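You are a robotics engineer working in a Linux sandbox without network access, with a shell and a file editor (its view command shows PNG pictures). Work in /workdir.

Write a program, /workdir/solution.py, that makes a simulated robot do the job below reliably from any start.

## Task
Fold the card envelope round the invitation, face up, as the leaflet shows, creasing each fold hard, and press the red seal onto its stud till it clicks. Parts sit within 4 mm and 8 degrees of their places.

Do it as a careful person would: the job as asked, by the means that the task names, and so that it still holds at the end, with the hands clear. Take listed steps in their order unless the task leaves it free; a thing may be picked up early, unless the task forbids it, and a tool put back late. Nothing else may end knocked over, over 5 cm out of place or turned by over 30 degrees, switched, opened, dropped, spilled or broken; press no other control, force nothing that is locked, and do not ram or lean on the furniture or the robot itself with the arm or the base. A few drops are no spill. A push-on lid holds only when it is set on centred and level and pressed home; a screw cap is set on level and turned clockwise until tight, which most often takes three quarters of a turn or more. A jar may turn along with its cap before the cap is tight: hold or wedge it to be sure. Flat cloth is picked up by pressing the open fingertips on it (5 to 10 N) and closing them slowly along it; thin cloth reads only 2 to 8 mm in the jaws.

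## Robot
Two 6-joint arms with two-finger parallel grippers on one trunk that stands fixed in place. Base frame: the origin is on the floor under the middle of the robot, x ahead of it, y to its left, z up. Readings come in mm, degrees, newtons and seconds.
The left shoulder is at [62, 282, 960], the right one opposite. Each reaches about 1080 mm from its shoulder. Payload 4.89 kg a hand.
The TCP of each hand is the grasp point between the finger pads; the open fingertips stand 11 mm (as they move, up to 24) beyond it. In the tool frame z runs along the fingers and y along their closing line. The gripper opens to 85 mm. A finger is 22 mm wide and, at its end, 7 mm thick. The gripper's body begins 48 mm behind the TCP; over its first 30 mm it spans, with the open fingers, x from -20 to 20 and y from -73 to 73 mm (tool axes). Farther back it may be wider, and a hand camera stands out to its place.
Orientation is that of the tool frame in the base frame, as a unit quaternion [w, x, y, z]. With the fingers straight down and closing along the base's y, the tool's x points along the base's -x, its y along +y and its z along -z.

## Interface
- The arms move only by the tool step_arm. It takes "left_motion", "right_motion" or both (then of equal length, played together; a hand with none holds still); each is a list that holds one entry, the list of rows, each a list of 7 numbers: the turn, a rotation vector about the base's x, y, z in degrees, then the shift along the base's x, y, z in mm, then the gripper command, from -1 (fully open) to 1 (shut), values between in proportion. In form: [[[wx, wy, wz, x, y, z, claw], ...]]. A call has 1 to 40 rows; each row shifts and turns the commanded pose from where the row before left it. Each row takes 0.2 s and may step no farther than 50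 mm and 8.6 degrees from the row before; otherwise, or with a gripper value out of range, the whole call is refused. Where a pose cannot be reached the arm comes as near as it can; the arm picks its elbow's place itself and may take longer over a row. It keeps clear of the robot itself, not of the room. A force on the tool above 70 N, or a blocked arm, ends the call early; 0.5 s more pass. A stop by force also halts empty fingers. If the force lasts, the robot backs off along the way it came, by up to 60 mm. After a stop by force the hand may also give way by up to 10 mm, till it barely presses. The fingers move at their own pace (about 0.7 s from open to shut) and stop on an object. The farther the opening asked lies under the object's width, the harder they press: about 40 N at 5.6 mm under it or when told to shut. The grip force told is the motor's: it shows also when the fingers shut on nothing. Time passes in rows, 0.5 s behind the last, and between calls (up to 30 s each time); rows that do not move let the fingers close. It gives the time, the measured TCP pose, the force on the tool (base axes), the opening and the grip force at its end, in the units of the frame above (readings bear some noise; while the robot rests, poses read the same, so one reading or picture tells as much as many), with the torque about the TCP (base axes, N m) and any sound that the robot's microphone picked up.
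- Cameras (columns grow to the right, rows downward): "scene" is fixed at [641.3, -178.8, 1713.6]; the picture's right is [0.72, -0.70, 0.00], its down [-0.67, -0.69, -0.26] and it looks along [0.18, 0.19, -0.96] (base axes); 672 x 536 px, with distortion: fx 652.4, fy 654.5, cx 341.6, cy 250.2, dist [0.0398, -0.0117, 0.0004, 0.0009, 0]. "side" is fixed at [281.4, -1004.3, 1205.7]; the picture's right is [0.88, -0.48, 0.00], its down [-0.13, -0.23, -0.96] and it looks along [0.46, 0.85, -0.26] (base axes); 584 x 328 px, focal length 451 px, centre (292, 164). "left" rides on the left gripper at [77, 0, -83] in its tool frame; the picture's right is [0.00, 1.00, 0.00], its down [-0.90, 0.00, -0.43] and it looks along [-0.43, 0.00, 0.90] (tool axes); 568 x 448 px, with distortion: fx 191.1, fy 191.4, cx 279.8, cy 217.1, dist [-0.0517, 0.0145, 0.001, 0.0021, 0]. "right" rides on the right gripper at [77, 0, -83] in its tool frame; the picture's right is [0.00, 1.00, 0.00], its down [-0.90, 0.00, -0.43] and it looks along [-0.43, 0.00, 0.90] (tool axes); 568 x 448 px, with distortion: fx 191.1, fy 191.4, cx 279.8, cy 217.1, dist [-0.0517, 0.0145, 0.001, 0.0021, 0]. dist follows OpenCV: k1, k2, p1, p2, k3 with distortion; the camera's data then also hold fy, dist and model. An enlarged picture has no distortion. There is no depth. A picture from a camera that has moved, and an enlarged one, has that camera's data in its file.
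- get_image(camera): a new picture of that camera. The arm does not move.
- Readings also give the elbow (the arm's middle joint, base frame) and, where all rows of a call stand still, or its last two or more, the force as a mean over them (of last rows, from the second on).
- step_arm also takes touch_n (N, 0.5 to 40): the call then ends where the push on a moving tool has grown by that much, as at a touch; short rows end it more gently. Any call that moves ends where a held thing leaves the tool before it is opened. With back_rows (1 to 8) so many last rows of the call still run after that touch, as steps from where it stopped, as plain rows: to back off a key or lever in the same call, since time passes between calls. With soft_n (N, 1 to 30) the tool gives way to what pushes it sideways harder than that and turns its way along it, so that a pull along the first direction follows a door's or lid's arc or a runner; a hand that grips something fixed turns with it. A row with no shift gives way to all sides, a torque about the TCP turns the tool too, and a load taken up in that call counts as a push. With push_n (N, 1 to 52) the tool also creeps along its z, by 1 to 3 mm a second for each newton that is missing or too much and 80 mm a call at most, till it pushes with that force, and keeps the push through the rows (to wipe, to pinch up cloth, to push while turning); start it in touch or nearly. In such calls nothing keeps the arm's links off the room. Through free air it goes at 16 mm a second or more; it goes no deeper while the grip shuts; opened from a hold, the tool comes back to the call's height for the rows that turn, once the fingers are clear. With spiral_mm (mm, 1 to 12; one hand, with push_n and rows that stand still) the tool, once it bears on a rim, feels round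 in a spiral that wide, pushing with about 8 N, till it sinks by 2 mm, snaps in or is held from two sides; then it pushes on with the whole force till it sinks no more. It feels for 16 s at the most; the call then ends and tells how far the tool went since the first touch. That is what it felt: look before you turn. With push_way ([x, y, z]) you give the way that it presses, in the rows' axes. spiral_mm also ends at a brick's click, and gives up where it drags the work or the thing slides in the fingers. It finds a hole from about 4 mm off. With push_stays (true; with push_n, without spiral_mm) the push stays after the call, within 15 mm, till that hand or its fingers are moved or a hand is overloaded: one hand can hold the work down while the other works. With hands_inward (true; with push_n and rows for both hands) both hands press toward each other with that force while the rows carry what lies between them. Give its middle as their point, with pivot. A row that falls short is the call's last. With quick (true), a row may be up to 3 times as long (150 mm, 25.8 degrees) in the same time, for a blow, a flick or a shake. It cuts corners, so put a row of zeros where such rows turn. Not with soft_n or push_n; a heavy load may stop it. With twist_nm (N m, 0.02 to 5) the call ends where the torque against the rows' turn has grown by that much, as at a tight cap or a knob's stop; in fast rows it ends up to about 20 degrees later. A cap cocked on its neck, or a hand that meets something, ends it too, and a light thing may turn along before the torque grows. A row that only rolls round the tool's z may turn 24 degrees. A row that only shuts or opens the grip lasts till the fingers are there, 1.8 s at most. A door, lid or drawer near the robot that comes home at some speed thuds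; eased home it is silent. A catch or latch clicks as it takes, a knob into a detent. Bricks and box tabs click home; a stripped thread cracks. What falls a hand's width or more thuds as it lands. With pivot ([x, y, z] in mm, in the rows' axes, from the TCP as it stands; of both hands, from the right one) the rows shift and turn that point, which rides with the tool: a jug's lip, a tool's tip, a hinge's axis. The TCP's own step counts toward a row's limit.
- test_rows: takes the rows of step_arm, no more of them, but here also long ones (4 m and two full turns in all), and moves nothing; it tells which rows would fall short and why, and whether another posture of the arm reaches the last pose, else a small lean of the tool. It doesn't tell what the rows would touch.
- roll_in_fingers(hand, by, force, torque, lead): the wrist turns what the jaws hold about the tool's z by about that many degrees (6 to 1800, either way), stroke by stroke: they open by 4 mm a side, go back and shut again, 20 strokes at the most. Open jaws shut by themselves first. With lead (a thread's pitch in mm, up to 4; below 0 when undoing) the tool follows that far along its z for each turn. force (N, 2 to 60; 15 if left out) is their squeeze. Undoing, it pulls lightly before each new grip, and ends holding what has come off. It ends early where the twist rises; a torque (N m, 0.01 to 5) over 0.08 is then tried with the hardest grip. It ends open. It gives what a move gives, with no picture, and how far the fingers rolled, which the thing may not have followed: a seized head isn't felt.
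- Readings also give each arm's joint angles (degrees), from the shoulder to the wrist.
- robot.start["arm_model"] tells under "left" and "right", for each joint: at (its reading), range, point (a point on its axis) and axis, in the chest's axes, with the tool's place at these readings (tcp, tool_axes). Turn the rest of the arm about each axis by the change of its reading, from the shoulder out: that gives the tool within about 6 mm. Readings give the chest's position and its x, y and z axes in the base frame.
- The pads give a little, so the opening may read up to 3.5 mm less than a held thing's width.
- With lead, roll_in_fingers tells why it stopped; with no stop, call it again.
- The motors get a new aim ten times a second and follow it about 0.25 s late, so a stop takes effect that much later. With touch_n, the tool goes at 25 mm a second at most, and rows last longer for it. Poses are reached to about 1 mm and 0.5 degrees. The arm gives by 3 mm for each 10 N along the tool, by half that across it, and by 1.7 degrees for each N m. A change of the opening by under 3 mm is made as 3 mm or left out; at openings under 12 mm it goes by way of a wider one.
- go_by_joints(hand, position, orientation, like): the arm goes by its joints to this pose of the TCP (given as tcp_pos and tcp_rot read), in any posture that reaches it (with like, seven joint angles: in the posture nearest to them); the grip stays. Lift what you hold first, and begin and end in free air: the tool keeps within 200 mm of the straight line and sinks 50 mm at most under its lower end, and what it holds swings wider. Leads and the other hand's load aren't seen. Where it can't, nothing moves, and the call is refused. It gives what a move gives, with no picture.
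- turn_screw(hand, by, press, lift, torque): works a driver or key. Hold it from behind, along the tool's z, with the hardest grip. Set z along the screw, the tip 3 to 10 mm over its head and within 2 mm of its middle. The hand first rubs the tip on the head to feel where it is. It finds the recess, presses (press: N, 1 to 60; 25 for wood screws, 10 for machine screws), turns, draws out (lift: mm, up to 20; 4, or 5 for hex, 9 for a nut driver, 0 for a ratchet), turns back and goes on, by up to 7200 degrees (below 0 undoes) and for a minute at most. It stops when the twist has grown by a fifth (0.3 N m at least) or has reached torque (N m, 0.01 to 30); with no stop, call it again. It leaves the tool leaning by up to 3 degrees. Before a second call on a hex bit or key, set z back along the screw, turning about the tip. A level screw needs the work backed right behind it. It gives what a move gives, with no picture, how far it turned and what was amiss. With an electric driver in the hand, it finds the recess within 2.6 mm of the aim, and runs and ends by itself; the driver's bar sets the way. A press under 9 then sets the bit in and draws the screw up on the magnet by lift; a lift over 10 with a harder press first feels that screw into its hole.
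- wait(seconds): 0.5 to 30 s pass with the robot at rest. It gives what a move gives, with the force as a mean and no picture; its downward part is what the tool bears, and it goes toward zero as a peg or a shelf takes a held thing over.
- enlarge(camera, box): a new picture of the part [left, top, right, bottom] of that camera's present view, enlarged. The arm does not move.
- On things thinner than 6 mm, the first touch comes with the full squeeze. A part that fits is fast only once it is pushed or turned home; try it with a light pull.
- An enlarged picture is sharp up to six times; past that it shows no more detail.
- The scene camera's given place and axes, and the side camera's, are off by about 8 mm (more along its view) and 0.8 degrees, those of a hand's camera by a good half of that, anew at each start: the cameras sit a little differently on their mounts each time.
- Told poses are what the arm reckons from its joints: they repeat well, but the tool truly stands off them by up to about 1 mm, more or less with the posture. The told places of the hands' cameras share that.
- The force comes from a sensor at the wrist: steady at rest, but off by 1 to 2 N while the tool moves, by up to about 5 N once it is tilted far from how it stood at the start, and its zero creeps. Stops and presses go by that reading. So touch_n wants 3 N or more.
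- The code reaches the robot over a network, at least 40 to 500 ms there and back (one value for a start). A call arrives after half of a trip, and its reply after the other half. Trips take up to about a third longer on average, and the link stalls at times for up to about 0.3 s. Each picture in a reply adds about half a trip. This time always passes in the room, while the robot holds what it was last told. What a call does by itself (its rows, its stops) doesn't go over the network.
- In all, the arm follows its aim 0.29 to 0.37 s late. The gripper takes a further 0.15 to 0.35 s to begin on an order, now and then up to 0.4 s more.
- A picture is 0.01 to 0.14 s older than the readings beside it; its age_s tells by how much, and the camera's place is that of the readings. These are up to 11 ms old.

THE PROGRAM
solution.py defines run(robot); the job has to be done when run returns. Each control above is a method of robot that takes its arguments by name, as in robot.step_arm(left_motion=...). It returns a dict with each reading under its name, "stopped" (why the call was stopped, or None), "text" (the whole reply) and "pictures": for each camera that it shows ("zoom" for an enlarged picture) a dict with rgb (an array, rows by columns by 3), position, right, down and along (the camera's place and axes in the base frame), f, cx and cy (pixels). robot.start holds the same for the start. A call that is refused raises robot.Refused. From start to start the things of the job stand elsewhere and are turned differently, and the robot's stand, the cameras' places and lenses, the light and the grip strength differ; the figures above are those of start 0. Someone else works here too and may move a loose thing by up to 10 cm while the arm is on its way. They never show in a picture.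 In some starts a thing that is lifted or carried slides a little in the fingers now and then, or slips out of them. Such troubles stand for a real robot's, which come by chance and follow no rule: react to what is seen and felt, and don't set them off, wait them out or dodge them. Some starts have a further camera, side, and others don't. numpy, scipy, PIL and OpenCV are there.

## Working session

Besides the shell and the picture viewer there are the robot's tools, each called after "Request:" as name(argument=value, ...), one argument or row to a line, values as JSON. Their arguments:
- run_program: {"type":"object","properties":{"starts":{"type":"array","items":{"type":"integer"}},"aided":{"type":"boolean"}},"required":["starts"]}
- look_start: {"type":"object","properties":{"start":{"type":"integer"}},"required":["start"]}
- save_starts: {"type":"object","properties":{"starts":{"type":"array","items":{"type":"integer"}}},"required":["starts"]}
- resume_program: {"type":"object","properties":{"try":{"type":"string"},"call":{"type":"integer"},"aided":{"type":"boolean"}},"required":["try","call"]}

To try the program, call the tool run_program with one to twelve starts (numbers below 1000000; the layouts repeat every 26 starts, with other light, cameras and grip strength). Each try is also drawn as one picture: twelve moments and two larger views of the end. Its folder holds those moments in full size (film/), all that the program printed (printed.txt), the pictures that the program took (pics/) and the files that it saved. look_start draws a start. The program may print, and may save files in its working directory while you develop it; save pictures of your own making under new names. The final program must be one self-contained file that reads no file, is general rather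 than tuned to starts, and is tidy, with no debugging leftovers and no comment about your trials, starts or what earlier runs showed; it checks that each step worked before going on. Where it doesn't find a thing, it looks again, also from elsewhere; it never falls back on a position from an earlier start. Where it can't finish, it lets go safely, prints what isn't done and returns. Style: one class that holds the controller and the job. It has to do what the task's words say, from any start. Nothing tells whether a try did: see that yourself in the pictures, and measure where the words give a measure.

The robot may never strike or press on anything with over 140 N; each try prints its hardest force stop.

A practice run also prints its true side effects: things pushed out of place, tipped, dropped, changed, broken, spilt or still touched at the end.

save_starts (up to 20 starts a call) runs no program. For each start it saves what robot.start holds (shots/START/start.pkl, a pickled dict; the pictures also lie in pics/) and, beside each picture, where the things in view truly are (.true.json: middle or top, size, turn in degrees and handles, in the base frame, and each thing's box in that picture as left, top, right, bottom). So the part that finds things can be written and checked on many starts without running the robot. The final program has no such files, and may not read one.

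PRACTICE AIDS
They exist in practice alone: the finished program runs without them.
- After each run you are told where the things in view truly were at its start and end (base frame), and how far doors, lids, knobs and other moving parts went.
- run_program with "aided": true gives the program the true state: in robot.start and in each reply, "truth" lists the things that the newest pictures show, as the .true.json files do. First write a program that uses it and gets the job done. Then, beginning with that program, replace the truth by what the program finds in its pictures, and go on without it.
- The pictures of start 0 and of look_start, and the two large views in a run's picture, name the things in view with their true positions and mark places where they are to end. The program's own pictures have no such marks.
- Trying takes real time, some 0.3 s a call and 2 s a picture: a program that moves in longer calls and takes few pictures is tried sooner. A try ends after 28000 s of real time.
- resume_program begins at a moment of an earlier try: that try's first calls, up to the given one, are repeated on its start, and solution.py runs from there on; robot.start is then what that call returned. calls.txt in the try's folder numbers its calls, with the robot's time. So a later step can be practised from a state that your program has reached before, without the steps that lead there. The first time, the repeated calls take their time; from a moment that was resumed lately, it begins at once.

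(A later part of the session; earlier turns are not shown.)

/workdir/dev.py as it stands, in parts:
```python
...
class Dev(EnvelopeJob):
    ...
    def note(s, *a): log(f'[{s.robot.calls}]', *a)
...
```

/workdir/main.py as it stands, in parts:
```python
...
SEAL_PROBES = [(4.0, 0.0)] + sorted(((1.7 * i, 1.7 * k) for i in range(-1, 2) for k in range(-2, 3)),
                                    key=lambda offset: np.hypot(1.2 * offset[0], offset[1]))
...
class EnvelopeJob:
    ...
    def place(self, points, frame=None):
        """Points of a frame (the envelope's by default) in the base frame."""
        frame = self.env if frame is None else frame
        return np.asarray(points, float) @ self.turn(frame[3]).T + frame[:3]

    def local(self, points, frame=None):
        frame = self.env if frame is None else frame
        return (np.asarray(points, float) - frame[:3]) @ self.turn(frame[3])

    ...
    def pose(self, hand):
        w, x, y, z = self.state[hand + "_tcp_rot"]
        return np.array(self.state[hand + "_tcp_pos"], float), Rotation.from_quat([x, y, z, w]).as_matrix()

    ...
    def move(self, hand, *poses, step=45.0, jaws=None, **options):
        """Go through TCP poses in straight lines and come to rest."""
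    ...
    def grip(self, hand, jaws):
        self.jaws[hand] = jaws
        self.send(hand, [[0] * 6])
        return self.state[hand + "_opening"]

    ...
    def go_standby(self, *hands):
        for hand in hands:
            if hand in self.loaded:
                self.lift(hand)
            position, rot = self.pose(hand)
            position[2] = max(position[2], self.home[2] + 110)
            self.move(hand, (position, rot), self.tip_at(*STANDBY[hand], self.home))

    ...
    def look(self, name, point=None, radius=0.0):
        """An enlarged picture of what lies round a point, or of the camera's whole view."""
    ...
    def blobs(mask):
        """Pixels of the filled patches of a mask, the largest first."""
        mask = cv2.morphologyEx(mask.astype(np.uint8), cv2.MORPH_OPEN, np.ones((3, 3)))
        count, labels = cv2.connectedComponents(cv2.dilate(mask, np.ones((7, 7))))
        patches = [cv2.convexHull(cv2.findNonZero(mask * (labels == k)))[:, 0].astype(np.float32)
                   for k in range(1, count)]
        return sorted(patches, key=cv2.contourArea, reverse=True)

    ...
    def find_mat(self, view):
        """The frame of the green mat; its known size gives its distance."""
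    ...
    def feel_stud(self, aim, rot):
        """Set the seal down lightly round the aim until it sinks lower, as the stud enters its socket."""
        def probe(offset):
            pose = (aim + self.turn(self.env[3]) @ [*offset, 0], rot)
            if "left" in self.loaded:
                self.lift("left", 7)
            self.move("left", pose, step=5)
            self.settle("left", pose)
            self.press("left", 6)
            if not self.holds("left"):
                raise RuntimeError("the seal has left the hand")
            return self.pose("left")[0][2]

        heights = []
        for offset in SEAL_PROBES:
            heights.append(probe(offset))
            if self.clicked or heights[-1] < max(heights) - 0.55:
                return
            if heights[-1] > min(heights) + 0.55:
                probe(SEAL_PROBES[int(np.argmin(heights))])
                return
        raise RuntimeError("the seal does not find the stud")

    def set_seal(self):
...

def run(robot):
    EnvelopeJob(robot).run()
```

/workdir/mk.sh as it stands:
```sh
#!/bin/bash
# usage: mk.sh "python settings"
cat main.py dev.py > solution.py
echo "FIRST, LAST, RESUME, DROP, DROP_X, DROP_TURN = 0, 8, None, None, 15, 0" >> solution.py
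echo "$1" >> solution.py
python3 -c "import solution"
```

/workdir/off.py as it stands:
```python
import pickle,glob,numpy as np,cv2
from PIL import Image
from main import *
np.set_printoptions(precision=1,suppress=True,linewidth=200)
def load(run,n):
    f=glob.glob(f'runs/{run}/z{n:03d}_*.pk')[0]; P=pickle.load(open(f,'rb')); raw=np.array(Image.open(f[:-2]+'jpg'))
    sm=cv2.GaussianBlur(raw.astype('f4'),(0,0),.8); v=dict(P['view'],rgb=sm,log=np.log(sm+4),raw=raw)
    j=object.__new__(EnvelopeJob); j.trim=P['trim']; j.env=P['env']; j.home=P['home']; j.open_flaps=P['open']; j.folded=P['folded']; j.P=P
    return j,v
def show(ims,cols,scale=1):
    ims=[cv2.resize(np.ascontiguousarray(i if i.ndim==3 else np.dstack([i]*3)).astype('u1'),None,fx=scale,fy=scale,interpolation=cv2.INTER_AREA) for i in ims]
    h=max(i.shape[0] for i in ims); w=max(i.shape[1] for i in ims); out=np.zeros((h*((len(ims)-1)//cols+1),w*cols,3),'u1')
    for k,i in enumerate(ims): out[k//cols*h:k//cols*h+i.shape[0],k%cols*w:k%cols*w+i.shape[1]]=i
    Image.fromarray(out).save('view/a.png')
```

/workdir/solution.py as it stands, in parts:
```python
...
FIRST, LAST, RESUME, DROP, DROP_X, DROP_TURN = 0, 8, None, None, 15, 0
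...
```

```bash
cd /workdir && for s in 1 8 3 16; do echo "== $s"; grep -E "card offset|fit card [0-9]+l,[0-9]+s \[|!!!!|FORCE|\] seal|>>" runs/032_start$s/log.txt | grep -v "as was asked" | sed -n 3,40p | sed -E 's/true \[ *[0-9. -]+\] hits.*//' | cut -c1-130; done
```

```text
== 1
[56] !!!! the invitation is not in the hand
[69] card offset [  29.8 -194.    23.4    0.2  -29.8   -0. ] true [  30.2 -194.3   23.3] 0.0 tilt 30 le20 lo14 ri20 to15
[82] card offset [ -78.9 -202.    -1.2   -0.3    0.     0.3] true [ -78.8 -202.7   -1.7] 0.0 tilt 0 le20 lo14 ri20 to15
[106] card offset [-160.4 -227.8   -1.    -0.3   -0.1   -0.1] true [-159.8 -228.    -1.7] 0.0 tilt 0 le21 lo14 ri20 to15
[117] fit card 050l,051s [72.9 -0.   0. ] 
[122] fit card 054l,055s [72.2  0.3  0.2] 
[127] fit card 058l,059s [72.   0.1  0.1] 
[132] fit card 062l,063s [71.8  0.3  0.1] 
[147] card offset [ 0.2  0.2  3.1 -0.5  0.2  0. ] true [ 0.5 -0.5  1.3] -1.0 tilt 0 le21 lo14 ri20 to15
[308] seal 108 scene None true [770. 350. 753.] 0
[309] seal 109 left [770.5 351.2 754.2] true [770. 350. 753.] 0
[311] seal 110 left [769.6 350.8 754.2] true [770. 350. 753.] 0
[313] seal 111 left [769.9 350.8 754.2] true [770. 350. 753.] 0
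[317] seal 112 left [769.7 350.  755.2] true [770. 350. 753.] 0
[334] seal 121 left [828.7  47.5 804. ] true [828.  48. 803.] 0
   >> [345] heard: snap
[370] seal 128 left [819.4  42.8 764.7] true [819.  42. 764.] 0
== 8
[56] !!!! the invitation is not in the hand
[69] card offset [  -2.  -167.6    1.4    0.5    2.1   -0. ] true [  -1.9 -168.3    0. ] 1.0 tilt 2 le20 lo14 ri20 to15
[95] card offset [-158.7 -224.6   -0.3   -0.2   -0.2   -0.1] true [-158.  -224.3   -2. ] -1.0 tilt 0 le12 lo14 ri20 to15
[107] fit card 042l,043s [72.2  0.7  0.3] 
[112] fit card 046l,047s [72.4  0.7  0.2] 
[117] fit card 050l,051s [71.7  1.   0.3] 
[122] fit card 054l,055s [71.8  0.9  0.2] 
[137] card offset [ 0.1  0.5  3.1 -0.6  0.  -0.1] true [ 0.7 -0.2  1. ] -1.0 tilt 0 le12 lo14 ri20 to15
[297] seal 100 scene [774.9 329.6 754.5] true [775. 328. 753.] 0
[299] seal 101 left [775.3 328.6 754.5] true [775. 328. 753.] 0
[301] seal 102 left [775.3 328.5 754.5] true [775. 328. 753.] 0
[305] seal 103 left [775.6 327.7 755.5] true [775. 328. 753.] 0
   >> [310] stopped in row 9 (left hand): the held thing left the tool; the commanded pose is now the measured one
[310] !!!! the left hand was stopped: stopped in row 9 (left hand): the held thing left the tool; the commanded pose is now the me
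[315] seal 104 scene [791.6 272.5 754.5] true [792. 271. 753.] 0
[317] seal 105 left [792.2 271.6 754.5] true [792. 271. 753.] 0
[319] seal 106 left [792.2 271.5 754.5] true [792. 271. 753.] 0
[323] seal 107 left [792.4 270.9 755.7] true [792. 271. 753.] 0
[342] seal 116 left [830.3  81.  803.9] true [830.  82. 803.] 0
   >> [355] heard: snap
[380] seal 123 left [822.6  74.7 765. ] true [822.  74. 764.] 0
== 3
[56] !!!! the invitation is not in the hand
[69] card offset [  31.7 -136.3    2.7  -14.4    2.9    0.6] true [  31.3 -137.4    0.6] -15.0 tilt 3 le20 lo13 ri1 to14
[96] card offset [-143.  -224.3   -1.1    1.8   -0.2   -0.3] true [-143.3 -224.1   -2.4] 2.0 tilt 0 le15 lo13 ri5 to14
[121] card offset [-150.3 -232.4   -1.1    1.3   -0.2   -0.3] true [-150.7 -232.4   -2.4] 2.0 tilt 0 le12 lo13 ri5 to14
[133] fit card 050l,051s [73.8 -0.  -0.1] 
[138] fit card 054l,055s [73.9 -0.2 -0.1] 
[143] fit card 058l,059s [73.3  0.1 -0.1] 
[148] fit card 062l,063s [73.1 -0.1 -0.1] 
[163] card offset [ 1.8 -0.2  3.   0.   0.1 -0.1] true [ 1.9 -1.3  0.6] 0.0 tilt 0 le12 lo13 ri5 to14
[323] seal 108 scene None true [859. 385. 753.] 0
[324] seal 109 left [859.6 386.5 754.9] true [859. 385. 753.] 0
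[326] seal 110 left [859.4 385.8 754.9] true [859. 385. 753.] 0
[328] seal 111 left [859.4 385.7 754.9] true [859. 385. 753.] 0
[332] seal 112 left [859.6 384.8 755.7] true [859. 385. 753.] 0
[351] seal 121 left [866.5  86.3 805. ] true [866.  87. 803.] 0
   >> [363] heard: snap
[388] seal 128 left [860.4  80.8 765.4] true [859.  80. 764.] 0
== 16
[56] !!!! the invitation is not in the hand
[69] card offset [  47.8 -108.2    6.2    9.     4.8   -0.2] true [  47.9 -108.5    5.7] 9.0 tilt 5 le20 lo13 ri3 to13
[97] card offset [-145.4 -225.4   -0.7  -11.    -0.2    0. ] true [-145.7 -225.3   -1.3] -11.0 tilt 0 le14 lo14 ri6 to5
[122] card offset [-159.  -224.4   -0.3   -3.8   -0.1   -0.1] true [-159.2 -224.5   -1.3] -4.0 tilt 0 le19 lo14 ri6 to5
[134] fit card 050l,051s [71.9  0.3 -0.2] 
[139] fit card 054l,055s [71.9  0.4 -0.2] 
[144] fit card 058l,059s [71.6  0.3 -0.2] 
[149] fit card 062l,063s [71.4  0.5 -0.2] 
[164] card offset [ 1.4  0.5  2.9 -0.4  0.1 -0.1] true [1.2 0.5 1.7] -1.0 tilt 0 le19 lo14 ri6 to5
[325] seal 108 scene None true [863. 348. 753.] 0
[326] seal 109 left [863.5 348.1 753.8] true [863. 348. 753.] 0
[328] seal 110 left [863.1 348.1 753.8] true [863. 348. 753.] 0
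[330] seal 111 left [863.2 348.2 753.8] true [863. 348. 753.] 0
[334] seal 112 left [863.7 347.2 754.2] true [863. 348. 753.] 0
   >> [339] stopped in row 11 (left hand): the held thing left the tool; the commanded pose is now the measured one
[339] !!!! the left hand was stopped: stopped in row 11 (left hand): the held thing left the tool; the commanded pose is now the m
[344] seal 113 scene [868.9 248.2 753.8] true [869. 248. 753.] 0
[346] seal 114 left [868.6 248.  753.8] true [869. 248. 753.] 0
[348] seal 115 left [868.6 248.2 753.8] true [869. 248. 753.] 0
[352] seal 116 left [868.9 247.9 754.6] true [869. 248. 753.] 0
[371] seal 125 left [870.2  69.5 803.8] true [870.  70. 803.] 0
   >> [382] heard: snap
[407] seal 132 left [862.   66.4 764.3] true [862.  66. 764.] 0
```

```bash
cd /workdir && cp main.py main_v3.py && python3 - <<'E'
s=open('dev.py').read()
s=s.replace('''def run(robot):
    if RESUME:''','''    sealdrops = None
    def pick_seal(s):
        super().pick_seal()
        if s.sealdrops is None: s.sealdrops = list(SEALDROP)
        if s.sealdrops:
            x, y = s.sealdrops.pop(0); P, R = s.pose('left'); goal = s.place((x, y, 66.5))
            s.move('left', (np.r_[P[:2], goal[2]], R), (goal, R), step=20); s.grip('left', 50); s.grip('left', 0); s.note('SEAL DROPPED', x, y)
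            s.go_standby('left'); s.look('scene', s.env[:3], 200); t = s.robot.T.get('red seal')
            if t: s.note('lies', s.local(t['centre']), 'tilt', t['tilt'])
            try: s.pick_seal()
            except RuntimeError as e: s.note('!!!!', e); raise
def run(robot):
    if RESUME:''')
open('dev.py','w').write(s)
s=open('mk.sh').read()
s=s.replace('echo "$1"','echo "SEALDROP = []" >> solution.py\necho "$1"')
open('mk.sh','w').write(s)
E
ls runs/032_start1/state* | tr '\n' ' '; grep "=====" runs/032_start1/log.txt
```

```text
runs/032_start1/state0.pk runs/032_start1/state151.pk runs/032_start1/state189.pk runs/032_start1/state227.pk runs/032_start1/state23.pk runs/032_start1/state266.pk runs/032_start1/state305.pk runs/032_start1/state351.pk runs/032_start1/state58.pk [0] ===== find the envelope t=0
[23] ===== lay the invitation in t=56
[58] ===== lay the invitation in t=111
[151] ===== fold the left flap t=243
[189] ===== fold the right flap t=306
[227] ===== fold the long flap t=370
[266] ===== fold the top flap t=442
[305] ===== press the seal on t=513
[351] ===== check the sealed envelope t=587
```

```bash
cd /workdir && ./mk.sh "FIRST=6; RESUME='/workdir/runs/032_start1/state305.pk'; SEALDROP=[(0,85),(5,66),(0,40),(5,14)]; ATTEMPTS=6"
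```

```text
(no output)
```

Request:
resume_program(
  try="runs/032_start1",
  call=305,
  aided=true,
)

```text
start 1: the program ran to its end; ended at 797 s after 179 calls; force stops 0; side effects: none; picture: runs/033_start1/film.png
truly, at the start (base frame, mm): card envelope middle [814.0, 42.0, 751.0], turned -90.0 degrees; thick invitation middle [815.0, -203.0, 789.0], turned -90.0 degrees; red seal middle [769.0, 350.0, 753.0], turned -51.0 degrees; card envelope left flap middle [814.0, 124.0, 759.0], turned to 19.9 degrees (shut 180.0, open 0.0); card envelope long flap middle [708.0, 42.0, 761.0], turned to 13.6 degrees (shut 180.0, open 0.0)
truly, at the end (base frame, mm): card envelope middle [814.0, 43.0, 751.0], turned -90.0 degrees; thick invitation middle [814.0, 42.0, 752.0], turned -92.0 degrees; red seal middle [819.0, 42.0, 764.0], turned -53.0 degrees; card envelope left flap middle [814.0, 77.0, 754.0], turned to 179.7 degrees (shut 180.0, open 0.0); card envelope long flap middle [794.0, 43.0, 756.0], turned to 180.1 degrees (shut 180.0, open 0.0); card envelope top flap middle [839.0, 42.0, 758.0], turned to 179.7 degrees (shut 180.0, open 0.0); envelope board middle [796.0, 42.0, 764.0], turned -90.0 degrees; card envelope right flap middle [813.0, 8.0, 754.0], turned to 179.7 degrees (shut 180.0, open 0.0); yellow t-shirt middle [979.0, -474.0, 772.0], its own corners (two of the hem, then the upper outer ends) [[974.0, -394.0, 741.0], [983.0, -466.0, 741.0], [881.0, -523.0, 741.0], [1056.0, -419.0, 741.0]], the middle of its top edge [957.0, -557.0, 745.0], 20% lying open; envelope leaflet middle [1120.0, -9.0, 873.0], turned -94.0 degrees
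truly, parts that move: card envelope left flap turns from 180 (shut) to 0 (open) degrees: 19.9 at the start, 15.5 to 180.1 on the way, 179.7 at the end; card envelope long flap turns from 180 (shut) to 0 (open) degrees: 13.6 at the start, 13.6 to 180.1 on the way, 180.1 at the end; card envelope top flap turns from 180 (shut) to 0 (open) degrees: 14.6 at the start, 14.6 to 180.1 on the way, 179.7 at the end; card envelope right flap turns from 180 (shut) to 0 (open) degrees: 19.9 at the start, 19.9 to 180.1 on the way, 179.7 at the end
The envelope is folded and sealed.
```

```bash
cd /workdir && grep -E "lies|DROPPED|held seal|!!!!|FORCE|touch|grip 0|>>|push" runs/033_start1/log.txt | grep -v "as was asked" | cut -c1-130
```

```text
[10] left touch  tcp [-55.  309.2  17.3] F [ 0.6 -0.2  1.4]
[16] left grip 0 32.8 33.9
[19] left grip 0 0.0 25.3
[19] SEAL DROPPED 0 85
[21] lies [-0.6 85.   5.3] tilt 0
[30] left touch  tcp [-0.7 86.1 19.8] F [1.1 0.1 0.5]
[36] left grip 0 32.3 33.5
[39] left grip 0 0.0 26.9
[39] SEAL DROPPED 5 66
[41] lies [ 3.4 67.   9.3] tilt 15
[50] left touch  tcp [ 3.9 67.5 23.9] F [ 1.3 -0.4  1.9]
[56] left grip 0 32.8 33.8
[59] left grip 0 0.0 25.2
[59] SEAL DROPPED 0 40
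[61] lies [-1.4 37.  12.3] tilt 0
[70] left touch  tcp [-1.4 37.4 27.3] F [0.2 0.2 1.9]
[74] left grip 0 32.3 34.0
[77] left grip 0 0.0 27.4
[77] SEAL DROPPED 5 14
[79] lies [ 2.7 14.  14.3] tilt 5
[88] left touch  tcp [ 3.1 14.1 26.6] F [-0.4  0.3  2. ]
[94] left grip 0 32.8 33.4
[102] right push 12 tcp [ 43.1 -64.4  25.6] F [-0.9  1.3 11.9]
[109] held seal [ -0.1   1.6 -16.4]
[112] left push 6 tcp [ 9.5  0.1 33.3] F [0.5 0.6 6.4]
[116] left push 6 tcp [ 5.7  0.3 33.2] F [ 0.3 -0.3  6. ]
[120] left push 6 tcp [ 5.6 -0.7 33.2] F [0.  2.4 5.8]
[126] left push 6 tcp [ 5.8  1.5 33.1] F [1.2 0.1 6.1]
[129] left push 6 tcp [ 3.3  0.5 33.3] F [1.  0.4 5.5]
[134] left push 6 tcp [ 6.8  0.8 33.2] F [0.1 0.7 5.5]
[140] left push 6 tcp [ 3.7 -1.7 33.7] F [0.2 0.7 5.7]
[146] left push 6 tcp [ 5.6  1.6 33.2] F [ 1.8 -0.6  6.4]
[147] left push 15 tcp [ 5.9  1.7 32. ] F [ 0.8 -1.3 14.7]
[148] left push 22 tcp [ 5.9  1.5 31.7] F [ 0.2 -0.9 21.3]
   >> [149] heard: snap
[149] left push 28 tcp [ 5.8  1.4 30.9] F [-2.6 -0.1 27.1]
[150] left push 2 tcp [ 5.6  1.8 31.1] F [ 2.9 -2.2  2.1]
[163] left push 8 tcp [ 6.1 -0.6 25.7] F [0.9 0.5 8.6]
[164] left push 8 tcp [-5.6 -2.7 25.5] F [3.4 1.6 9.3]
```

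```bash
cd /workdir && python3 - <<'E'
s=open('main.py').read()
a='''                probe(SEAL_PROBES[int(np.argmin(heights))])
                return
        raise RuntimeError("the seal does not find the stud")
'''
assert a in s
s=s.replace(a,'''                break
        probe(SEAL_PROBES[int(np.argmin(heights))])
''')
open('main.py','w').write(s)
E
./mk.sh "DROP=[-215,-185,-150,-120,-70,-10]; DROP_X=-8; DROP_TURN=18"
```

```text
(no output)
```

Request:
run_program(
  starts=[5,1,8,3,16,24],
  aided=true,
)

```text
start 5: the program ran to its end; ended at 988 s after 495 calls; force stops 0; side effects: none; picture: runs/034_start5/film.png
truly, at the start (base frame, mm): card envelope middle [819.0, 46.0, 751.0], turned -90.0 degrees; thick invitation middle [823.0, -199.0, 789.0], turned -90.0 degrees; red seal middle [756.0, 318.0, 753.0], turned -126.0 degrees; card envelope left flap middle [819.0, 129.0, 759.0], turned to 19.9 degrees (shut 180.0, open 0.0); card envelope long flap middle [714.0, 46.0, 761.0], turned to 13.6 degrees (shut 180.0, open 0.0); envelope board middle [801.0, 46.0, 764.0], turned -90.0 degrees; card envelope right flap middle [820.0, -36.0, 759.0], turned to 19.9 degrees (shut 180.0, open 0.0); card envelope top flap middle [920.0, 46.0, 761.0], turned to 14.6 degrees (shut 180.0, open 0.0)
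truly, at the end (base frame, mm): card envelope middle [763.0, 45.0, 751.0], turned -98.0 degrees; thick invitation middle [629.0, -182.0, 749.0], turned -92.0 degrees; red seal middle [734.0, 323.0, 753.0], turned -133.0 degrees; card envelope left flap middle [773.0, 128.0, 755.0], turned to 9.8 degrees (shut 180.0, open 0.0); card envelope long flap middle [658.0, 59.0, 761.0], turned to 13.5 degrees (shut 180.0, open 0.0); envelope board middle [747.0, 48.0, 764.0], turned -97.0 degrees; card envelope right flap middle [752.0, -36.0, 759.0], turned to 19.9 degrees (shut 180.0, open 0.0); card envelope top flap middle [862.0, 32.0, 761.0], turned to 14.5 degrees (shut 180.0, open 0.0); yellow t-shirt middle [979.0, -474.0, 772.0], its own corners (two of the hem, then the upper outer ends) [[974.0, -394.0, 741.0], [983.0, -466.0, 741.0], [881.0, -523.0, 741.0], [1056.0, -419.0, 741.0]], the middle of its top edge [957.0, -557.0, 745.0], 20% lying open; envelope leaflet middle [1109.0, -31.0, 873.0], turned -93.0 degrees
truly, parts that move: card envelope left flap turns from 180 (shut) to 0 (open) degrees: 19.9 at the start, 0.7 to 19.9 on the way, 9.8 at the end; card envelope long flap turns from 180 (shut) to 0 (open) degrees: 13.6 at the start, 13.5 to 13.6 on the way, 13.5 at the end; card envelope right flap turns from 180 (shut) to 0 (open) degrees: 19.9 at the start, 19.9 to 19.9 on the way, 19.9 at the end; card envelope top flap turns from 180 (shut) to 0 (open) degrees: 14.6 at the start, 14.5 to 14.6 on the way, 14.5 at the end
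lay the invitation in: the invitation is not in the hand
lay the invitation in: the invitation does not lie in the middle of the panel
lay the invitation in: the invitation does not lie in the middle of the panel
lay the invitation in: the invitation does not lie in the middle of the panel
Not done: lay the invitation in, fold the left flap, fold the right flap, fold the long flap, fold the top flap, press the seal on, check the sealed envelope

start 1: the program ran to its end; ended at 623 s after 373 calls; force stops 0; side effects: none; picture: runs/034_start1/film.png
truly, at the start (base frame, mm): card envelope middle [814.0, 42.0, 751.0], turned -90.0 degrees; thick invitation middle [815.0, -203.0, 789.0], turned -90.0 degrees; red seal middle [769.0, 350.0, 753.0], turned -51.0 degrees; card envelope left flap middle [814.0, 124.0, 759.0], turned to 19.9 degrees (shut 180.0, open 0.0); card envelope long flap middle [708.0, 42.0, 761.0], turned to 13.6 degrees (shut 180.0, open 0.0)
truly, at the end (base frame, mm): card envelope middle [813.0, 42.0, 751.0], turned -91.0 degrees; thick invitation middle [813.0, 40.0, 752.0], turned -91.0 degrees; red seal middle [818.0, 42.0, 764.0], turned -51.0 degrees; card envelope left flap middle [813.0, 77.0, 754.0], turned to 179.7 degrees (shut 180.0, open 0.0); card envelope long flap middle [793.0, 43.0, 756.0], turned to 180.1 degrees (shut 180.0, open 0.0); card envelope top flap middle [838.0, 42.0, 758.0], turned to 179.7 degrees (shut 180.0, open 0.0); envelope board middle [796.0, 42.0, 764.0], turned -90.0 degrees; card envelope right flap middle [813.0, 8.0, 754.0], turned to 179.7 degrees (shut 180.0, open 0.0); yellow t-shirt middle [979.0, -474.0, 772.0], its own corners (two of the hem, then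 the upper outer ends) [[974.0, -394.0, 741.0], [983.0, -466.0, 741.0], [881.0, -523.0, 741.0], [1056.0, -419.0, 741.0]], the middle of its top edge [957.0, -557.0, 745.0], 20% lying open; envelope leaflet middle [1120.0, -9.0, 873.0], turned -94.0 degrees
truly, parts that move: card envelope left flap turns from 180 (shut) to 0 (open) degrees: 19.9 at the start, 12.9 to 180.1 on the way, 179.7 at the end; card envelope long flap turns from 180 (shut) to 0 (open) degrees: 13.6 at the start, 13.4 to 180.1 on the way, 180.1 at the end; card envelope top flap turns from 180 (shut) to 0 (open) degrees: 14.6 at the start, 14.5 to 180.1 on the way, 179.7 at the end; card envelope right flap turns from 180 (shut) to 0 (open) degrees: 19.9 at the start, -0.6 to 180.1 on the way, 179.7 at the end
lay the invitation in: the invitation is not in the hand
press the seal on: the seal has moved
The envelope is folded and sealed.

start 8: the program ran to its end; ended at 669 s after 417 calls; force stops 0; side effects: none; picture: runs/034_start8/film.png
truly, at the start (base frame, mm): card envelope middle [817.0, 74.0, 751.0], turned -90.0 degrees; thick invitation middle [821.0, -171.0, 789.0], turned -90.0 degrees; red seal middle [775.0, 328.0, 753.0], turned -19.0 degrees; card envelope left flap middle [816.0, 156.0, 759.0], turned to 19.9 degrees (shut 180.0, open 0.0); card envelope long flap middle [712.0, 73.0, 761.0], turned to 13.6 degrees (shut 180.0, open 0.0)
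truly, at the end (base frame, mm): card envelope middle [817.0, 75.0, 751.0], turned -91.0 degrees; thick invitation middle [815.0, 72.0, 752.0], turned -86.0 degrees; red seal middle [822.0, 75.0, 764.0], turned -4.0 degrees; card envelope left flap middle [818.0, 109.0, 754.0], turned to 179.7 degrees (shut 180.0, open 0.0); card envelope long flap middle [797.0, 75.0, 756.0], turned to 180.1 degrees (shut 180.0, open 0.0); card envelope top flap middle [842.0, 74.0, 758.0], turned to 179.7 degrees (shut 180.0, open 0.0); envelope board middle [800.0, 74.0, 764.0], turned -90.0 degrees; card envelope right flap middle [816.0, 40.0, 754.0], turned to 179.7 degrees (shut 180.0, open 0.0); yellow t-shirt middle [979.0, -473.0, 772.0], its own corners (two of the hem, then the upper outer ends) [[975.0, -394.0, 741.0], [983.0, -466.0, 741.0], [881.0, -522.0, 741.0], [1056.0, -418.0, 741.0]], the middle of its top edge [957.0, -557.0, 745.0], 20% lying open; envelope leaflet middle [1115.0, 81.0, 873.0], turned -84.0 degrees
truly, parts that move: card envelope left flap turns from 180 (shut) to 0 (open) degrees: 19.9 at the start, 4.6 to 180.1 on the way, 179.7 at the end; card envelope long flap turns from 180 (shut) to 0 (open) degrees: 13.6 at the start, 3.4 to 180.1 on the way, 180.1 at the end; card envelope top flap turns from 180 (shut) to 0 (open) degrees: 14.6 at the start, 14.2 to 180.1 on the way, 179.7 at the end; card envelope right flap turns from 180 (shut) to 0 (open) degrees: 19.9 at the start, -0.1 to 180.1 on the way, 179.7 at the end
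lay the invitation in: the invitation is not in the hand
lay the invitation in: the right hand was stopped: stopped in row 12 (right hand): the held thing left the tool; the commanded pose is now the measured one
press the seal on: the left hand was stopped: stopped in row 9 (left hand): the held thing left the tool; the commanded pose is now the measured one
The envelope is folded and sealed.

start 3: the program ran to its end; ended at 714 s after 386 calls; force stops 0; side effects: none; picture: runs/034_start3/film.png
truly, at the start (base frame, mm): card envelope middle [855.0, 80.0, 751.0], turned -91.0 degrees; thick invitation middle [851.0, -165.0, 789.0], turned -91.0 degrees; red seal middle [858.0, 385.0, 753.0], turned 107.0 degrees; card envelope long flap middle [750.0, 82.0, 761.0], turned to 13.6 degrees (shut 180.0, open 0.0); card envelope right flap middle [853.0, -3.0, 759.0], turned to 19.9 degrees (shut 180.0, open 0.0); card envelope left flap middle [857.0, 162.0, 759.0], turned to 19.9 degrees (shut 180.0, open 0.0); envelope board middle [837.0, 80.0, 764.0], turned -91.0 degrees
truly, at the end (base frame, mm): card envelope middle [855.0, 80.0, 751.0], turned -92.0 degrees; thick invitation middle [854.0, 81.0, 752.0], turned -92.0 degrees; red seal middle [860.0, 80.0, 764.0], turned 108.0 degrees; card envelope left flap middle [856.0, 115.0, 754.0], turned to 179.7 degrees (shut 180.0, open 0.0); card envelope long flap middle [835.0, 81.0, 756.0], turned to 180.1 degrees (shut 180.0, open 0.0); card envelope top flap middle [880.0, 79.0, 758.0], turned to 179.7 degrees (shut 180.0, open 0.0); envelope board middle [838.0, 80.0, 764.0], turned -91.0 degrees; card envelope right flap middle [854.0, 46.0, 754.0], turned to 179.7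 degrees (shut 180.0, open 0.0); yellow t-shirt middle [1029.0, -424.0, 772.0], its own corners (two of the hem, then the upper outer ends) [[1024.0, -344.0, 741.0], [1033.0, -416.0, 741.0], [931.0, -473.0, 741.0], [1106.0, -369.0, 741.0]], the middle of its top edge [1007.0, -507.0, 745.0], 20% lying open
truly, parts that move: card envelope long flap turns from 180 (shut) to 0 (open) degrees: 13.6 at the start, 13 to 180.1 on the way, 180.1 at the end; card envelope right flap turns from 180 (shut) to 0 (open) degrees: 19.9 at the start, -0.2 to 180.1 on the way, 179.7 at the end; card envelope left flap turns from 180 (shut) to 0 (open) degrees: 19.9 at the start, 5.4 to 180.1 on the way, 179.7 at the end; card envelope top flap turns from 180 (shut) to 0 (open) degrees: 14.6 at the start, 14.4 to 180.1 on the way, 179.7 at the end
lay the invitation in: the invitation is not in the hand
The envelope is folded and sealed.

start 16: the program ran to its end; ended at 703 s after 460 calls; force stops 0; side effects: none; picture: runs/034_start16/film.png
truly, at the start (base frame, mm): card envelope middle [858.0, 66.0, 751.0], turned -92.0 degrees; thick invitation middle [851.0, -179.0, 789.0], turned -92.0 degrees; red seal middle [863.0, 348.0, 753.0], turned -104.0 degrees; card envelope long flap middle [752.0, 70.0, 761.0], turned to 13.6 degrees (shut 180.0, open 0.0); card envelope right flap middle [855.0, -17.0, 759.0], turned to 19.9 degrees (shut 180.0, open 0.0); envelope board middle [840.0, 66.0, 764.0], turned -92.0 degrees
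truly, at the end (base frame, mm): card envelope middle [876.0, 67.0, 751.0], turned -92.0 degrees; thick invitation middle [876.0, 67.0, 752.0], turned -88.0 degrees; red seal middle [864.0, 348.0, 753.0], turned -104.0 degrees; card envelope left flap middle [878.0, 150.0, 756.0], turned to 11.9 degrees (shut 180.0, open 0.0); card envelope long flap middle [770.0, 70.0, 757.0], turned to 8.3 degrees (shut 180.0, open 0.0); envelope board middle [841.0, 67.0, 764.0], turned -92.0 degrees; card envelope right flap middle [872.0, -17.0, 755.0], turned to 9.8 degrees (shut 180.0, open 0.0); card envelope top flap middle [976.0, 63.0, 761.0], turned to 14.6 degrees (shut 180.0, open 0.0); yellow t-shirt middle [1029.0, -474.0, 772.0], its own corners (two of the hem, then the upper outer ends) [[1024.0, -394.0, 741.0], [1033.0, -466.0, 741.0], [931.0, -523.0, 741.0], [1106.0, -419.0, 741.0]], the middle of its top edge [1007.0, -557.0, 745.0], 20% lying open; envelope leaflet middle [1149.0, -40.0, 873.0], turned -89.0 degrees
truly, parts that move: card envelope long flap turns from 180 (shut) to 0 (open) degrees: 13.6 at the start, 3.4 to 13.6 on the way, 8.3 at the end; card envelope right flap turns from 180 (shut) to 0 (open) degrees: 19.9 at the start, -0 to 19.9 on the way, 9.8 at the end; card envelope left flap turns from 180 (shut) to 0 (open) degrees: 19.9 at the start, 4.8 to 20 on the way, 11.9 at the end; card envelope top flap turns from 180 (shut) to 0 (open) degrees: 14.6 at the start, 14.6 to 14.6 on the way, 14.6 at the end
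lay the invitation in: the invitation is not in the hand
lay the invitation in: the invitation does not lie in the middle of the panel
lay the invitation in: the invitation does not lie in the middle of the panel
lay the invitation in: the invitation does not lie in the middle of the panel
Not done: lay the invitation in, fold the left flap, fold the right flap, fold the long flap, fold the top flap, press the seal on, check the sealed envelope

start 24: the program ran to its end; ended at 838 s after 478 calls; force stops 0; side effects: none; picture: runs/034_start24/film.png
truly, at the start (base frame, mm): card envelope middle [815.0, 80.0, 751.0], turned -86.0 degrees; thick invitation middle [834.0, -165.0, 789.0], turned -86.0 degrees; red seal middle [759.0, 351.0, 753.0], turned 37.0 degrees; card envelope left flap middle [809.0, 162.0, 759.0], turned to 19.9 degrees (shut 180.0, open 0.0); card envelope long flap middle [709.0, 72.0, 761.0], turned to 13.6 degrees (shut 180.0, open 0.0); envelope board middle [797.0, 78.0, 764.0], turned -86.0 degrees
truly, at the end (base frame, mm): card envelope middle [874.0, 90.0, 751.0], turned -89.0 degrees; thick invitation middle [875.0, 91.0, 753.0], turned -76.0 degrees; red seal middle [760.0, 352.0, 753.0], turned 37.0 degrees; card envelope left flap middle [873.0, 174.0, 753.0], turned to 5.3 degrees (shut 180.0, open 0.0); card envelope long flap middle [768.0, 89.0, 756.0], turned to 7.1 degrees (shut 180.0, open 0.0); envelope board middle [798.0, 79.0, 764.0], turned -86.0 degrees; card envelope right flap middle [875.0, 7.0, 753.0], turned to 5.5 degrees (shut 180.0, open 0.0); card envelope top flap middle [975.0, 91.0, 762.0], turned to 16.0 degrees (shut 180.0, open 0.0); yellow t-shirt middle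 [979.0, -474.0, 772.0], its own corners (two of the hem, then the upper outer ends) [[974.0, -394.0, 741.0], [983.0, -466.0, 741.0], [881.0, -523.0, 741.0], [1056.0, -419.0, 741.0]], the middle of its top edge [957.0, -557.0, 745.0], 20% lying open
truly, parts that move: card envelope left flap turns from 180 (shut) to 0 (open) degrees: 19.9 at the start, 0 to 19.9 on the way, 5.3 at the end; card envelope long flap turns from 180 (shut) to 0 (open) degrees: 13.6 at the start, 3.5 to 13.6 on the way, 7.1 at the end; card envelope top flap turns from 180 (shut) to 0 (open) degrees: 14.6 at the start, 9.3 to 16.8 on the way, 16 at the end; card envelope right flap turns from 180 (shut) to 0 (open) degrees: 19.9 at the start, 0.1 to 19.9 on the way, 5.5 at the end
lay the invitation in: the invitation is not in the hand
lay the invitation in: the invitation does not lie in the middle of the panel
lay the invitation in: the invitation does not lie in the middle of the panel
lay the invitation in: the invitation does not lie in the middle of the panel
Not done: lay the invitation in, fold the left flap, fold the right flap, fold the long flap, fold the top flap, press the seal on, check the sealed envelope
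```

```bash
cd /workdir && for s in 5 16 24 8; do echo "== $s"; grep -E "card offset|!!!!" runs/034_start$s/log.txt | sed -n 3,12p | cut -c1-130; done; grep -E "push" runs/034_start5/log.txt | sed -n 2,22p | cut -c1-100;  grep -E "push" runs/034_start24/log.txt | sed -n 8,16p | cut -c1-100
```

```text
== 5
[69] card offset [  -9.8 -211.9   34.6   31.8  -25.7   15.7] true [  -9.5 -211.5   33.2] 36.0 tilt 30 le20 lo14 ri20 to15
[87] card offset [ -28.7 -203.8   27.5   14.3  -34.3   -0.1] true [ -28.8 -204.1   26.2] 14.0 tilt 35 le20 lo14 ri20 to15
[100] card offset [ -88.  -201.9   -0.4   -0.6   -0.     0.2] true [ -88.  -202.6   -1.8] -1.0 tilt 0 le20 lo14 ri20 to15
[125] card offset [ -81.4 -253.5   -0.9    9.4   -0.2    0.2] true [ -80.9 -253.    -1.8] 9.0 tilt 0 le12 lo14 ri20 to15
[150] card offset [ -85.2 -241.7   -0.7    8.2   -0.2    0.1] true [ -84.9 -241.7   -1.8] 8.0 tilt 0 le14 lo14 ri20 to15
[175] card offset [ -88.8 -240.5   -0.9    6.1   -0.2    0.1] true [ -88.4 -240.8   -1.8] 6.0 tilt 0 le9 lo14 ri20 to15
[189] !!!! the invitation does not lie in the middle of the panel
[202] card offset [ -86.7 -240.8   -0.7    4.7   -0.2    0.1] true [ -86.5 -240.8   -1.8] 5.0 tilt 0 le9 lo14 ri20 to15
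[227] card offset [ -89.5 -244.4   -0.8    7.4   -0.2    0.1] true [ -89.6 -243.9   -1.8] 8.0 tilt 0 le7 lo14 ri20 to15
[252] card offset [ -92.8 -243.9   -0.8    6.9   -0.2    0.1] true [ -92.  -244.2   -1.8] 7.0 tilt 0 le10 lo14 ri20 to15
== 16
[68] card offset [-14.6 -56.6   6.6  20.4  -1.7   1.8] true [-14.8 -56.6   5.7] 20.0 tilt 3 le20 lo12 ri7 to15
[90] card offset [-0.1 -7.1  3.2  5.4  0.  -0. ] true [ 0.2 -7.3  2.7] 5.0 tilt 0 le14 lo8 ri6 to15
[112] card offset [ 0.7 -3.5  3.1  4.9  0.1 -0.1] true [ 1.2 -3.3  1.7] 5.0 tilt 0 le13 lo8 ri6 to15
[134] card offset [ 0.7 -2.5  3.   4.7  0.1 -0.1] true [ 0.9 -2.1  1.7] 5.0 tilt 0 le14 lo8 ri6 to15
[156] card offset [ 0.8 -2.1  3.   4.7  0.1 -0.1] true [ 0.7 -2.2  1.7] 5.0 tilt 0 le13 lo8 ri6 to15
[178] card offset [ 0.7 -1.7  3.   4.7  0.1 -0.1] true [ 0.7 -1.6  1.7] 5.0 tilt 0 le17 lo8 ri6 to15
[190] !!!! the invitation does not lie in the middle of the panel
[202] card offset [ 0.6 -1.6  3.   4.6  0.1 -0.1] true [ 0.2 -1.8  1.7] 5.0 tilt 0 le13 lo8 ri6 to15
[224] card offset [ 0.5 -1.5  2.9  4.6  0.1 -0.1] true [ 0.4 -1.8  1.7] 5.0 tilt 0 le12 lo8 ri6 to15
[246] card offset [ 0.5 -1.3  2.9  4.6  0.1 -0.1] true [ 0.4 -1.2  1.7] 5.0 tilt 0 le12 lo8 ri6 to15
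== 24
[73] card offset [-2.9 -5.5  4.8 19.1 -0.7  0.7] true [-2.2 -6.   3.4] 19.0 tilt 1 le17 lo13 ri15 to14
[96] card offset [-2.2 -3.5  3.9 17.3  0.   0.2] true [-1.4 -4.2  2.4] 18.0 tilt 0 le13 lo8 ri8 to12
[119] card offset [-1.8 -2.9  3.8 16.7 -0.1  0. ] true [-1.2 -3.6  2.4] 17.0 tilt 0 le13 lo7 ri7 to12
[142] card offset [-1.1 -1.5  3.6 15.6  0.1 -0. ] true [ 0.  -1.8  2.4] 16.0 tilt 0 le12 lo7 ri7 to12
[165] card offset [-0.4 -0.5  3.5 14.7  0.1 -0.1] true [ 0.1 -0.7  2.4] 15.0 tilt 0 le11 lo7 ri8 to12
[188] card offset [-0.5 -0.4  3.6 14.4 -0.  -0. ] true [ 0.2 -0.7  2.4] 15.0 tilt 0 le5 lo7 ri8 to12
[201] !!!! the invitation does not lie in the middle of the panel
[213] card offset [-0.5 -0.3  3.4 14.3  0.  -0. ] true [ 0.4 -1.   2.4] 15.0 tilt 0 le5 lo7 ri8 to12
[236] card offset [-0.7 -0.3  3.4 14.2  0.1 -0. ] true [-0.1 -0.9  2.4] 14.0 tilt 0 le5 lo7 ri8 to12
[259] card offset [-0.8 -0.1  3.4 14.   0.1 -0. ] true [ 0.  -0.9  2.4] 14.0 tilt 0 le5 lo7 ri8 to13
== 8
[69] card offset [  -5.  -137.6    2.7    7.4    3.1   -0.5] true [  -5.  -138.2    1.1] 8.0 tilt 3 le20 lo13 ri1 to14
[96] card offset [-153.5 -249.3   -0.5   -0.5   -0.3   -0.1] true [-153.  -248.7   -1.9] 0.0 tilt 0 le20 lo13 ri6 to14
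[121] card offset [-158.5 -227.    -0.4    0.2   -0.3   -0.1] true [-158.3 -227.    -1.9] 0.0 tilt 0 le12 lo13 ri6 to14
[131] !!!! the right hand was stopped: stopped in row 12 (right hand): the held thing left the tool; the commanded pose is now the
[144] card offset [-25.  -69.9   4.7   1.1   0.1   0.9] true [-24.7 -70.    3.1] 2.0 tilt 1 le12 lo10 ri1 to14
[167] card offset [-0.9 -0.9  3.  -1.7  0.  -0.1] true [ 0.1 -0.9  1.1] -1.0 tilt 0 le10 lo8 ri6 to14
[340] !!!! the left hand was stopped: stopped in row 9 (left hand): the held thing left the tool; the commanded pose is now the me
[104] left push 12 tcp [-0.9 62.9 24. ] F [-1.7 -0.1 12.3]
[107] right push 8 tcp [ -85.  -201.8   26.7] F [-1.  -1.7  1.1]
[108] right push 8 tcp [ -84.7 -201.5   23.2] F [-1.6 -2.7  7.9]
[109] right push 8 tcp [ -12.6 -188.7   23.4] F [-12.2  -0.7   7.2]
[110] right push 8 tcp [ -31.3 -237.5   23.1] F [0.5 0.2 6.7]
[129] left push 12 tcp [-1.2 62.2 24. ] F [-1.3  0.2 11.7]
[132] right push 8 tcp [ -78.2 -253.8   25.7] F [-1.  -1.1  1.2]
[133] right push 8 tcp [ -78.3 -253.8   23.1] F [-1.6 -2.2  8. ]
[134] right push 8 tcp [ -11.2 -241.9   22.9] F [-13.3   0.    8.8]
[135] right push 8 tcp [ -38.7 -236.7   23. ] F [ 1.2 -2.9  8.5]
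[154] left push 12 tcp [-0.5 62.9 23.9] F [-2.5  0.1 11.4]
[157] right push 8 tcp [ -82.1 -241.6   26.7] F [-1.  -1.2  1.3]
[158] right push 8 tcp [ -81.8 -241.4   23.1] F [-1.6 -1.9  7.2]
[159] right push 8 tcp [ -16.8 -232.1   23.3] F [-6.1 -1.   7.3]
[160] right push 8 tcp [ -46.5 -236.4   23.1] F [ 1.5 -1.4  7. ]
[179] left push 12 tcp [ 0.1 62.8 23.9] F [-2.4  0.2 11.7]
[182] right push 8 tcp [ -85.7 -240.5   26.1] F [-1.1 -2.1  1.4]
[183] right push 8 tcp [ -85.9 -240.1   23. ] F [-1.6 -2.1  6.8]
[184] right push 8 tcp [ -18.  -230.    23.1] F [-5.7 -0.5  7.5]
[185] right push 8 tcp [ -47.  -236.6   23.1] F [ 1.2 -2.3  8.5]
[206] left push 12 tcp [-0.8 63.3 23.9] F [-2.5  0.1 12.7]
[104] right push 8 tcp [-3.1 -7.8 26.1] F [-3.5 -0.1  7.4]
[105] right push 8 tcp [-1.8 -3.6 26.1] F [-4.5 -1.8  7.8]
[123] left push 12 tcp [ 0.1 62.9 23.6] F [-2.2 -0.2 12.8]
[126] right push 8 tcp [-2.6 -8.2 26.5] F [-3.6 -0.5  3.1]
[127] right push 8 tcp [-2.6 -8.2 26.1] F [-4.1 -0.1  8.9]
[128] right push 8 tcp [-2.1 -3.1 26.3] F [-4.8 -3.2  7.4]
[146] left push 12 tcp [-0.5 63.  23.7] F [-2.4  0.2 12. ]
[149] right push 8 tcp [-2.7 -5.9 26.6] F [-3.4  0.2  2.4]
[150] right push 8 tcp [-2.4 -6.  26.1] F [-4.1  0.   7.9]
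```

```bash
cd /workdir && cat > v33.py <<'E'
from off import *
import os
ims=[]
for d in sorted(glob.glob('runs/034_*'))+sorted(glob.glob('runs/026_*'))+sorted(glob.glob('runs/025_*')):
    j,v=load(d[5:],1); m=j.find_mat(v); T=j.P['T']; t=T['card envelope']; te=np.r_[t['centre'],t['yaw']+90]
    e=None if m is None else m-te
    print(d[5:],e)
    if m is None or abs(e[3])>3 or abs(e[2])>30:
        red, green, blue = np.moveaxis(v["log"], -1, 0); im=v['raw'].copy()
        for h in j.blobs((green - red > 0.25) & (green > blue))[:3]: cv2.polylines(im,[np.int32(h)],True,(255,0,255),1)
        ims.append(im)
show(ims[:4],2)
E
python3 v33.py
```

```text
034_start1 [-32.9  -1.9  -8.8  -0.3]
034_start16 [-16.1 -12.6   8.   -0.4]
034_start24 [-16.7  13.3  11.2   0.5]
034_start3 [-25.5 -19.   18.7   0.2]
034_start5 [-24.6 -12.6   1.8   0.4]
034_start8 [ -7.2 -11.8 -20.7   0.7]
026_start1052 [-22.6   5.1  21.1   0.8]
026_start1053 [ -6.6  14.1 -16.5   0.1]
026_start1054 [-9.2 10.3  5.9  0.4]
026_start1055 [-23.9 -23.9   4.9  -0.4]
026_start1056 [-6.1 -5.8 -4.1  0. ]
026_start1057 [-28.9  -8.9 -12.    0.4]
026_start1058 [-37.6  -1.4  13.8  -0.2]
026_start1059 [-13.7   6.2  22.9   0.3]
026_start1060 [-20.4  -0.6  19.4  -0.5]
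026_start1061 [-23.2  12.   -0.2   0.2]
026_start1062 [ 5.6  2.9  5.5 -0.2]
026_start1063 [-37.6 -13.    5.9  -0.4]
025_start10 [-28.4  -4.9 -14.1  -0.7]
025_start11 [-10.7  -6.8  -4.2  -0.1]
025_start24 [-16.7  13.3  11.2   0.5]
025_start5 [-24.6 -12.6   1.8   0.4]
025_start6 [-35.6  -3.4   8.4   0.8]
025_start7 [-20.7   8.8 -10.7  -0.4]
025_start8 [ -7.1 -11.9 -20.7   0.7]
025_start9 [-34.5   6.1  -0.8   0.4]Traceback (most recent call last):
  File "/workdir/v33.py", line 12, in <module>
    show(ims[:4],2)
    ~~~~^^^^^^^^^^^
  File "/workdir/off.py", line 12, in show
    h=max(i.shape[0] for i in ims); w=max(i.shape[1] for i in ims); out=np.zeros((h*((len(ims)-1)//cols+1),w*cols,3),'u1')
ValueError: max() iterable argument is empty
```

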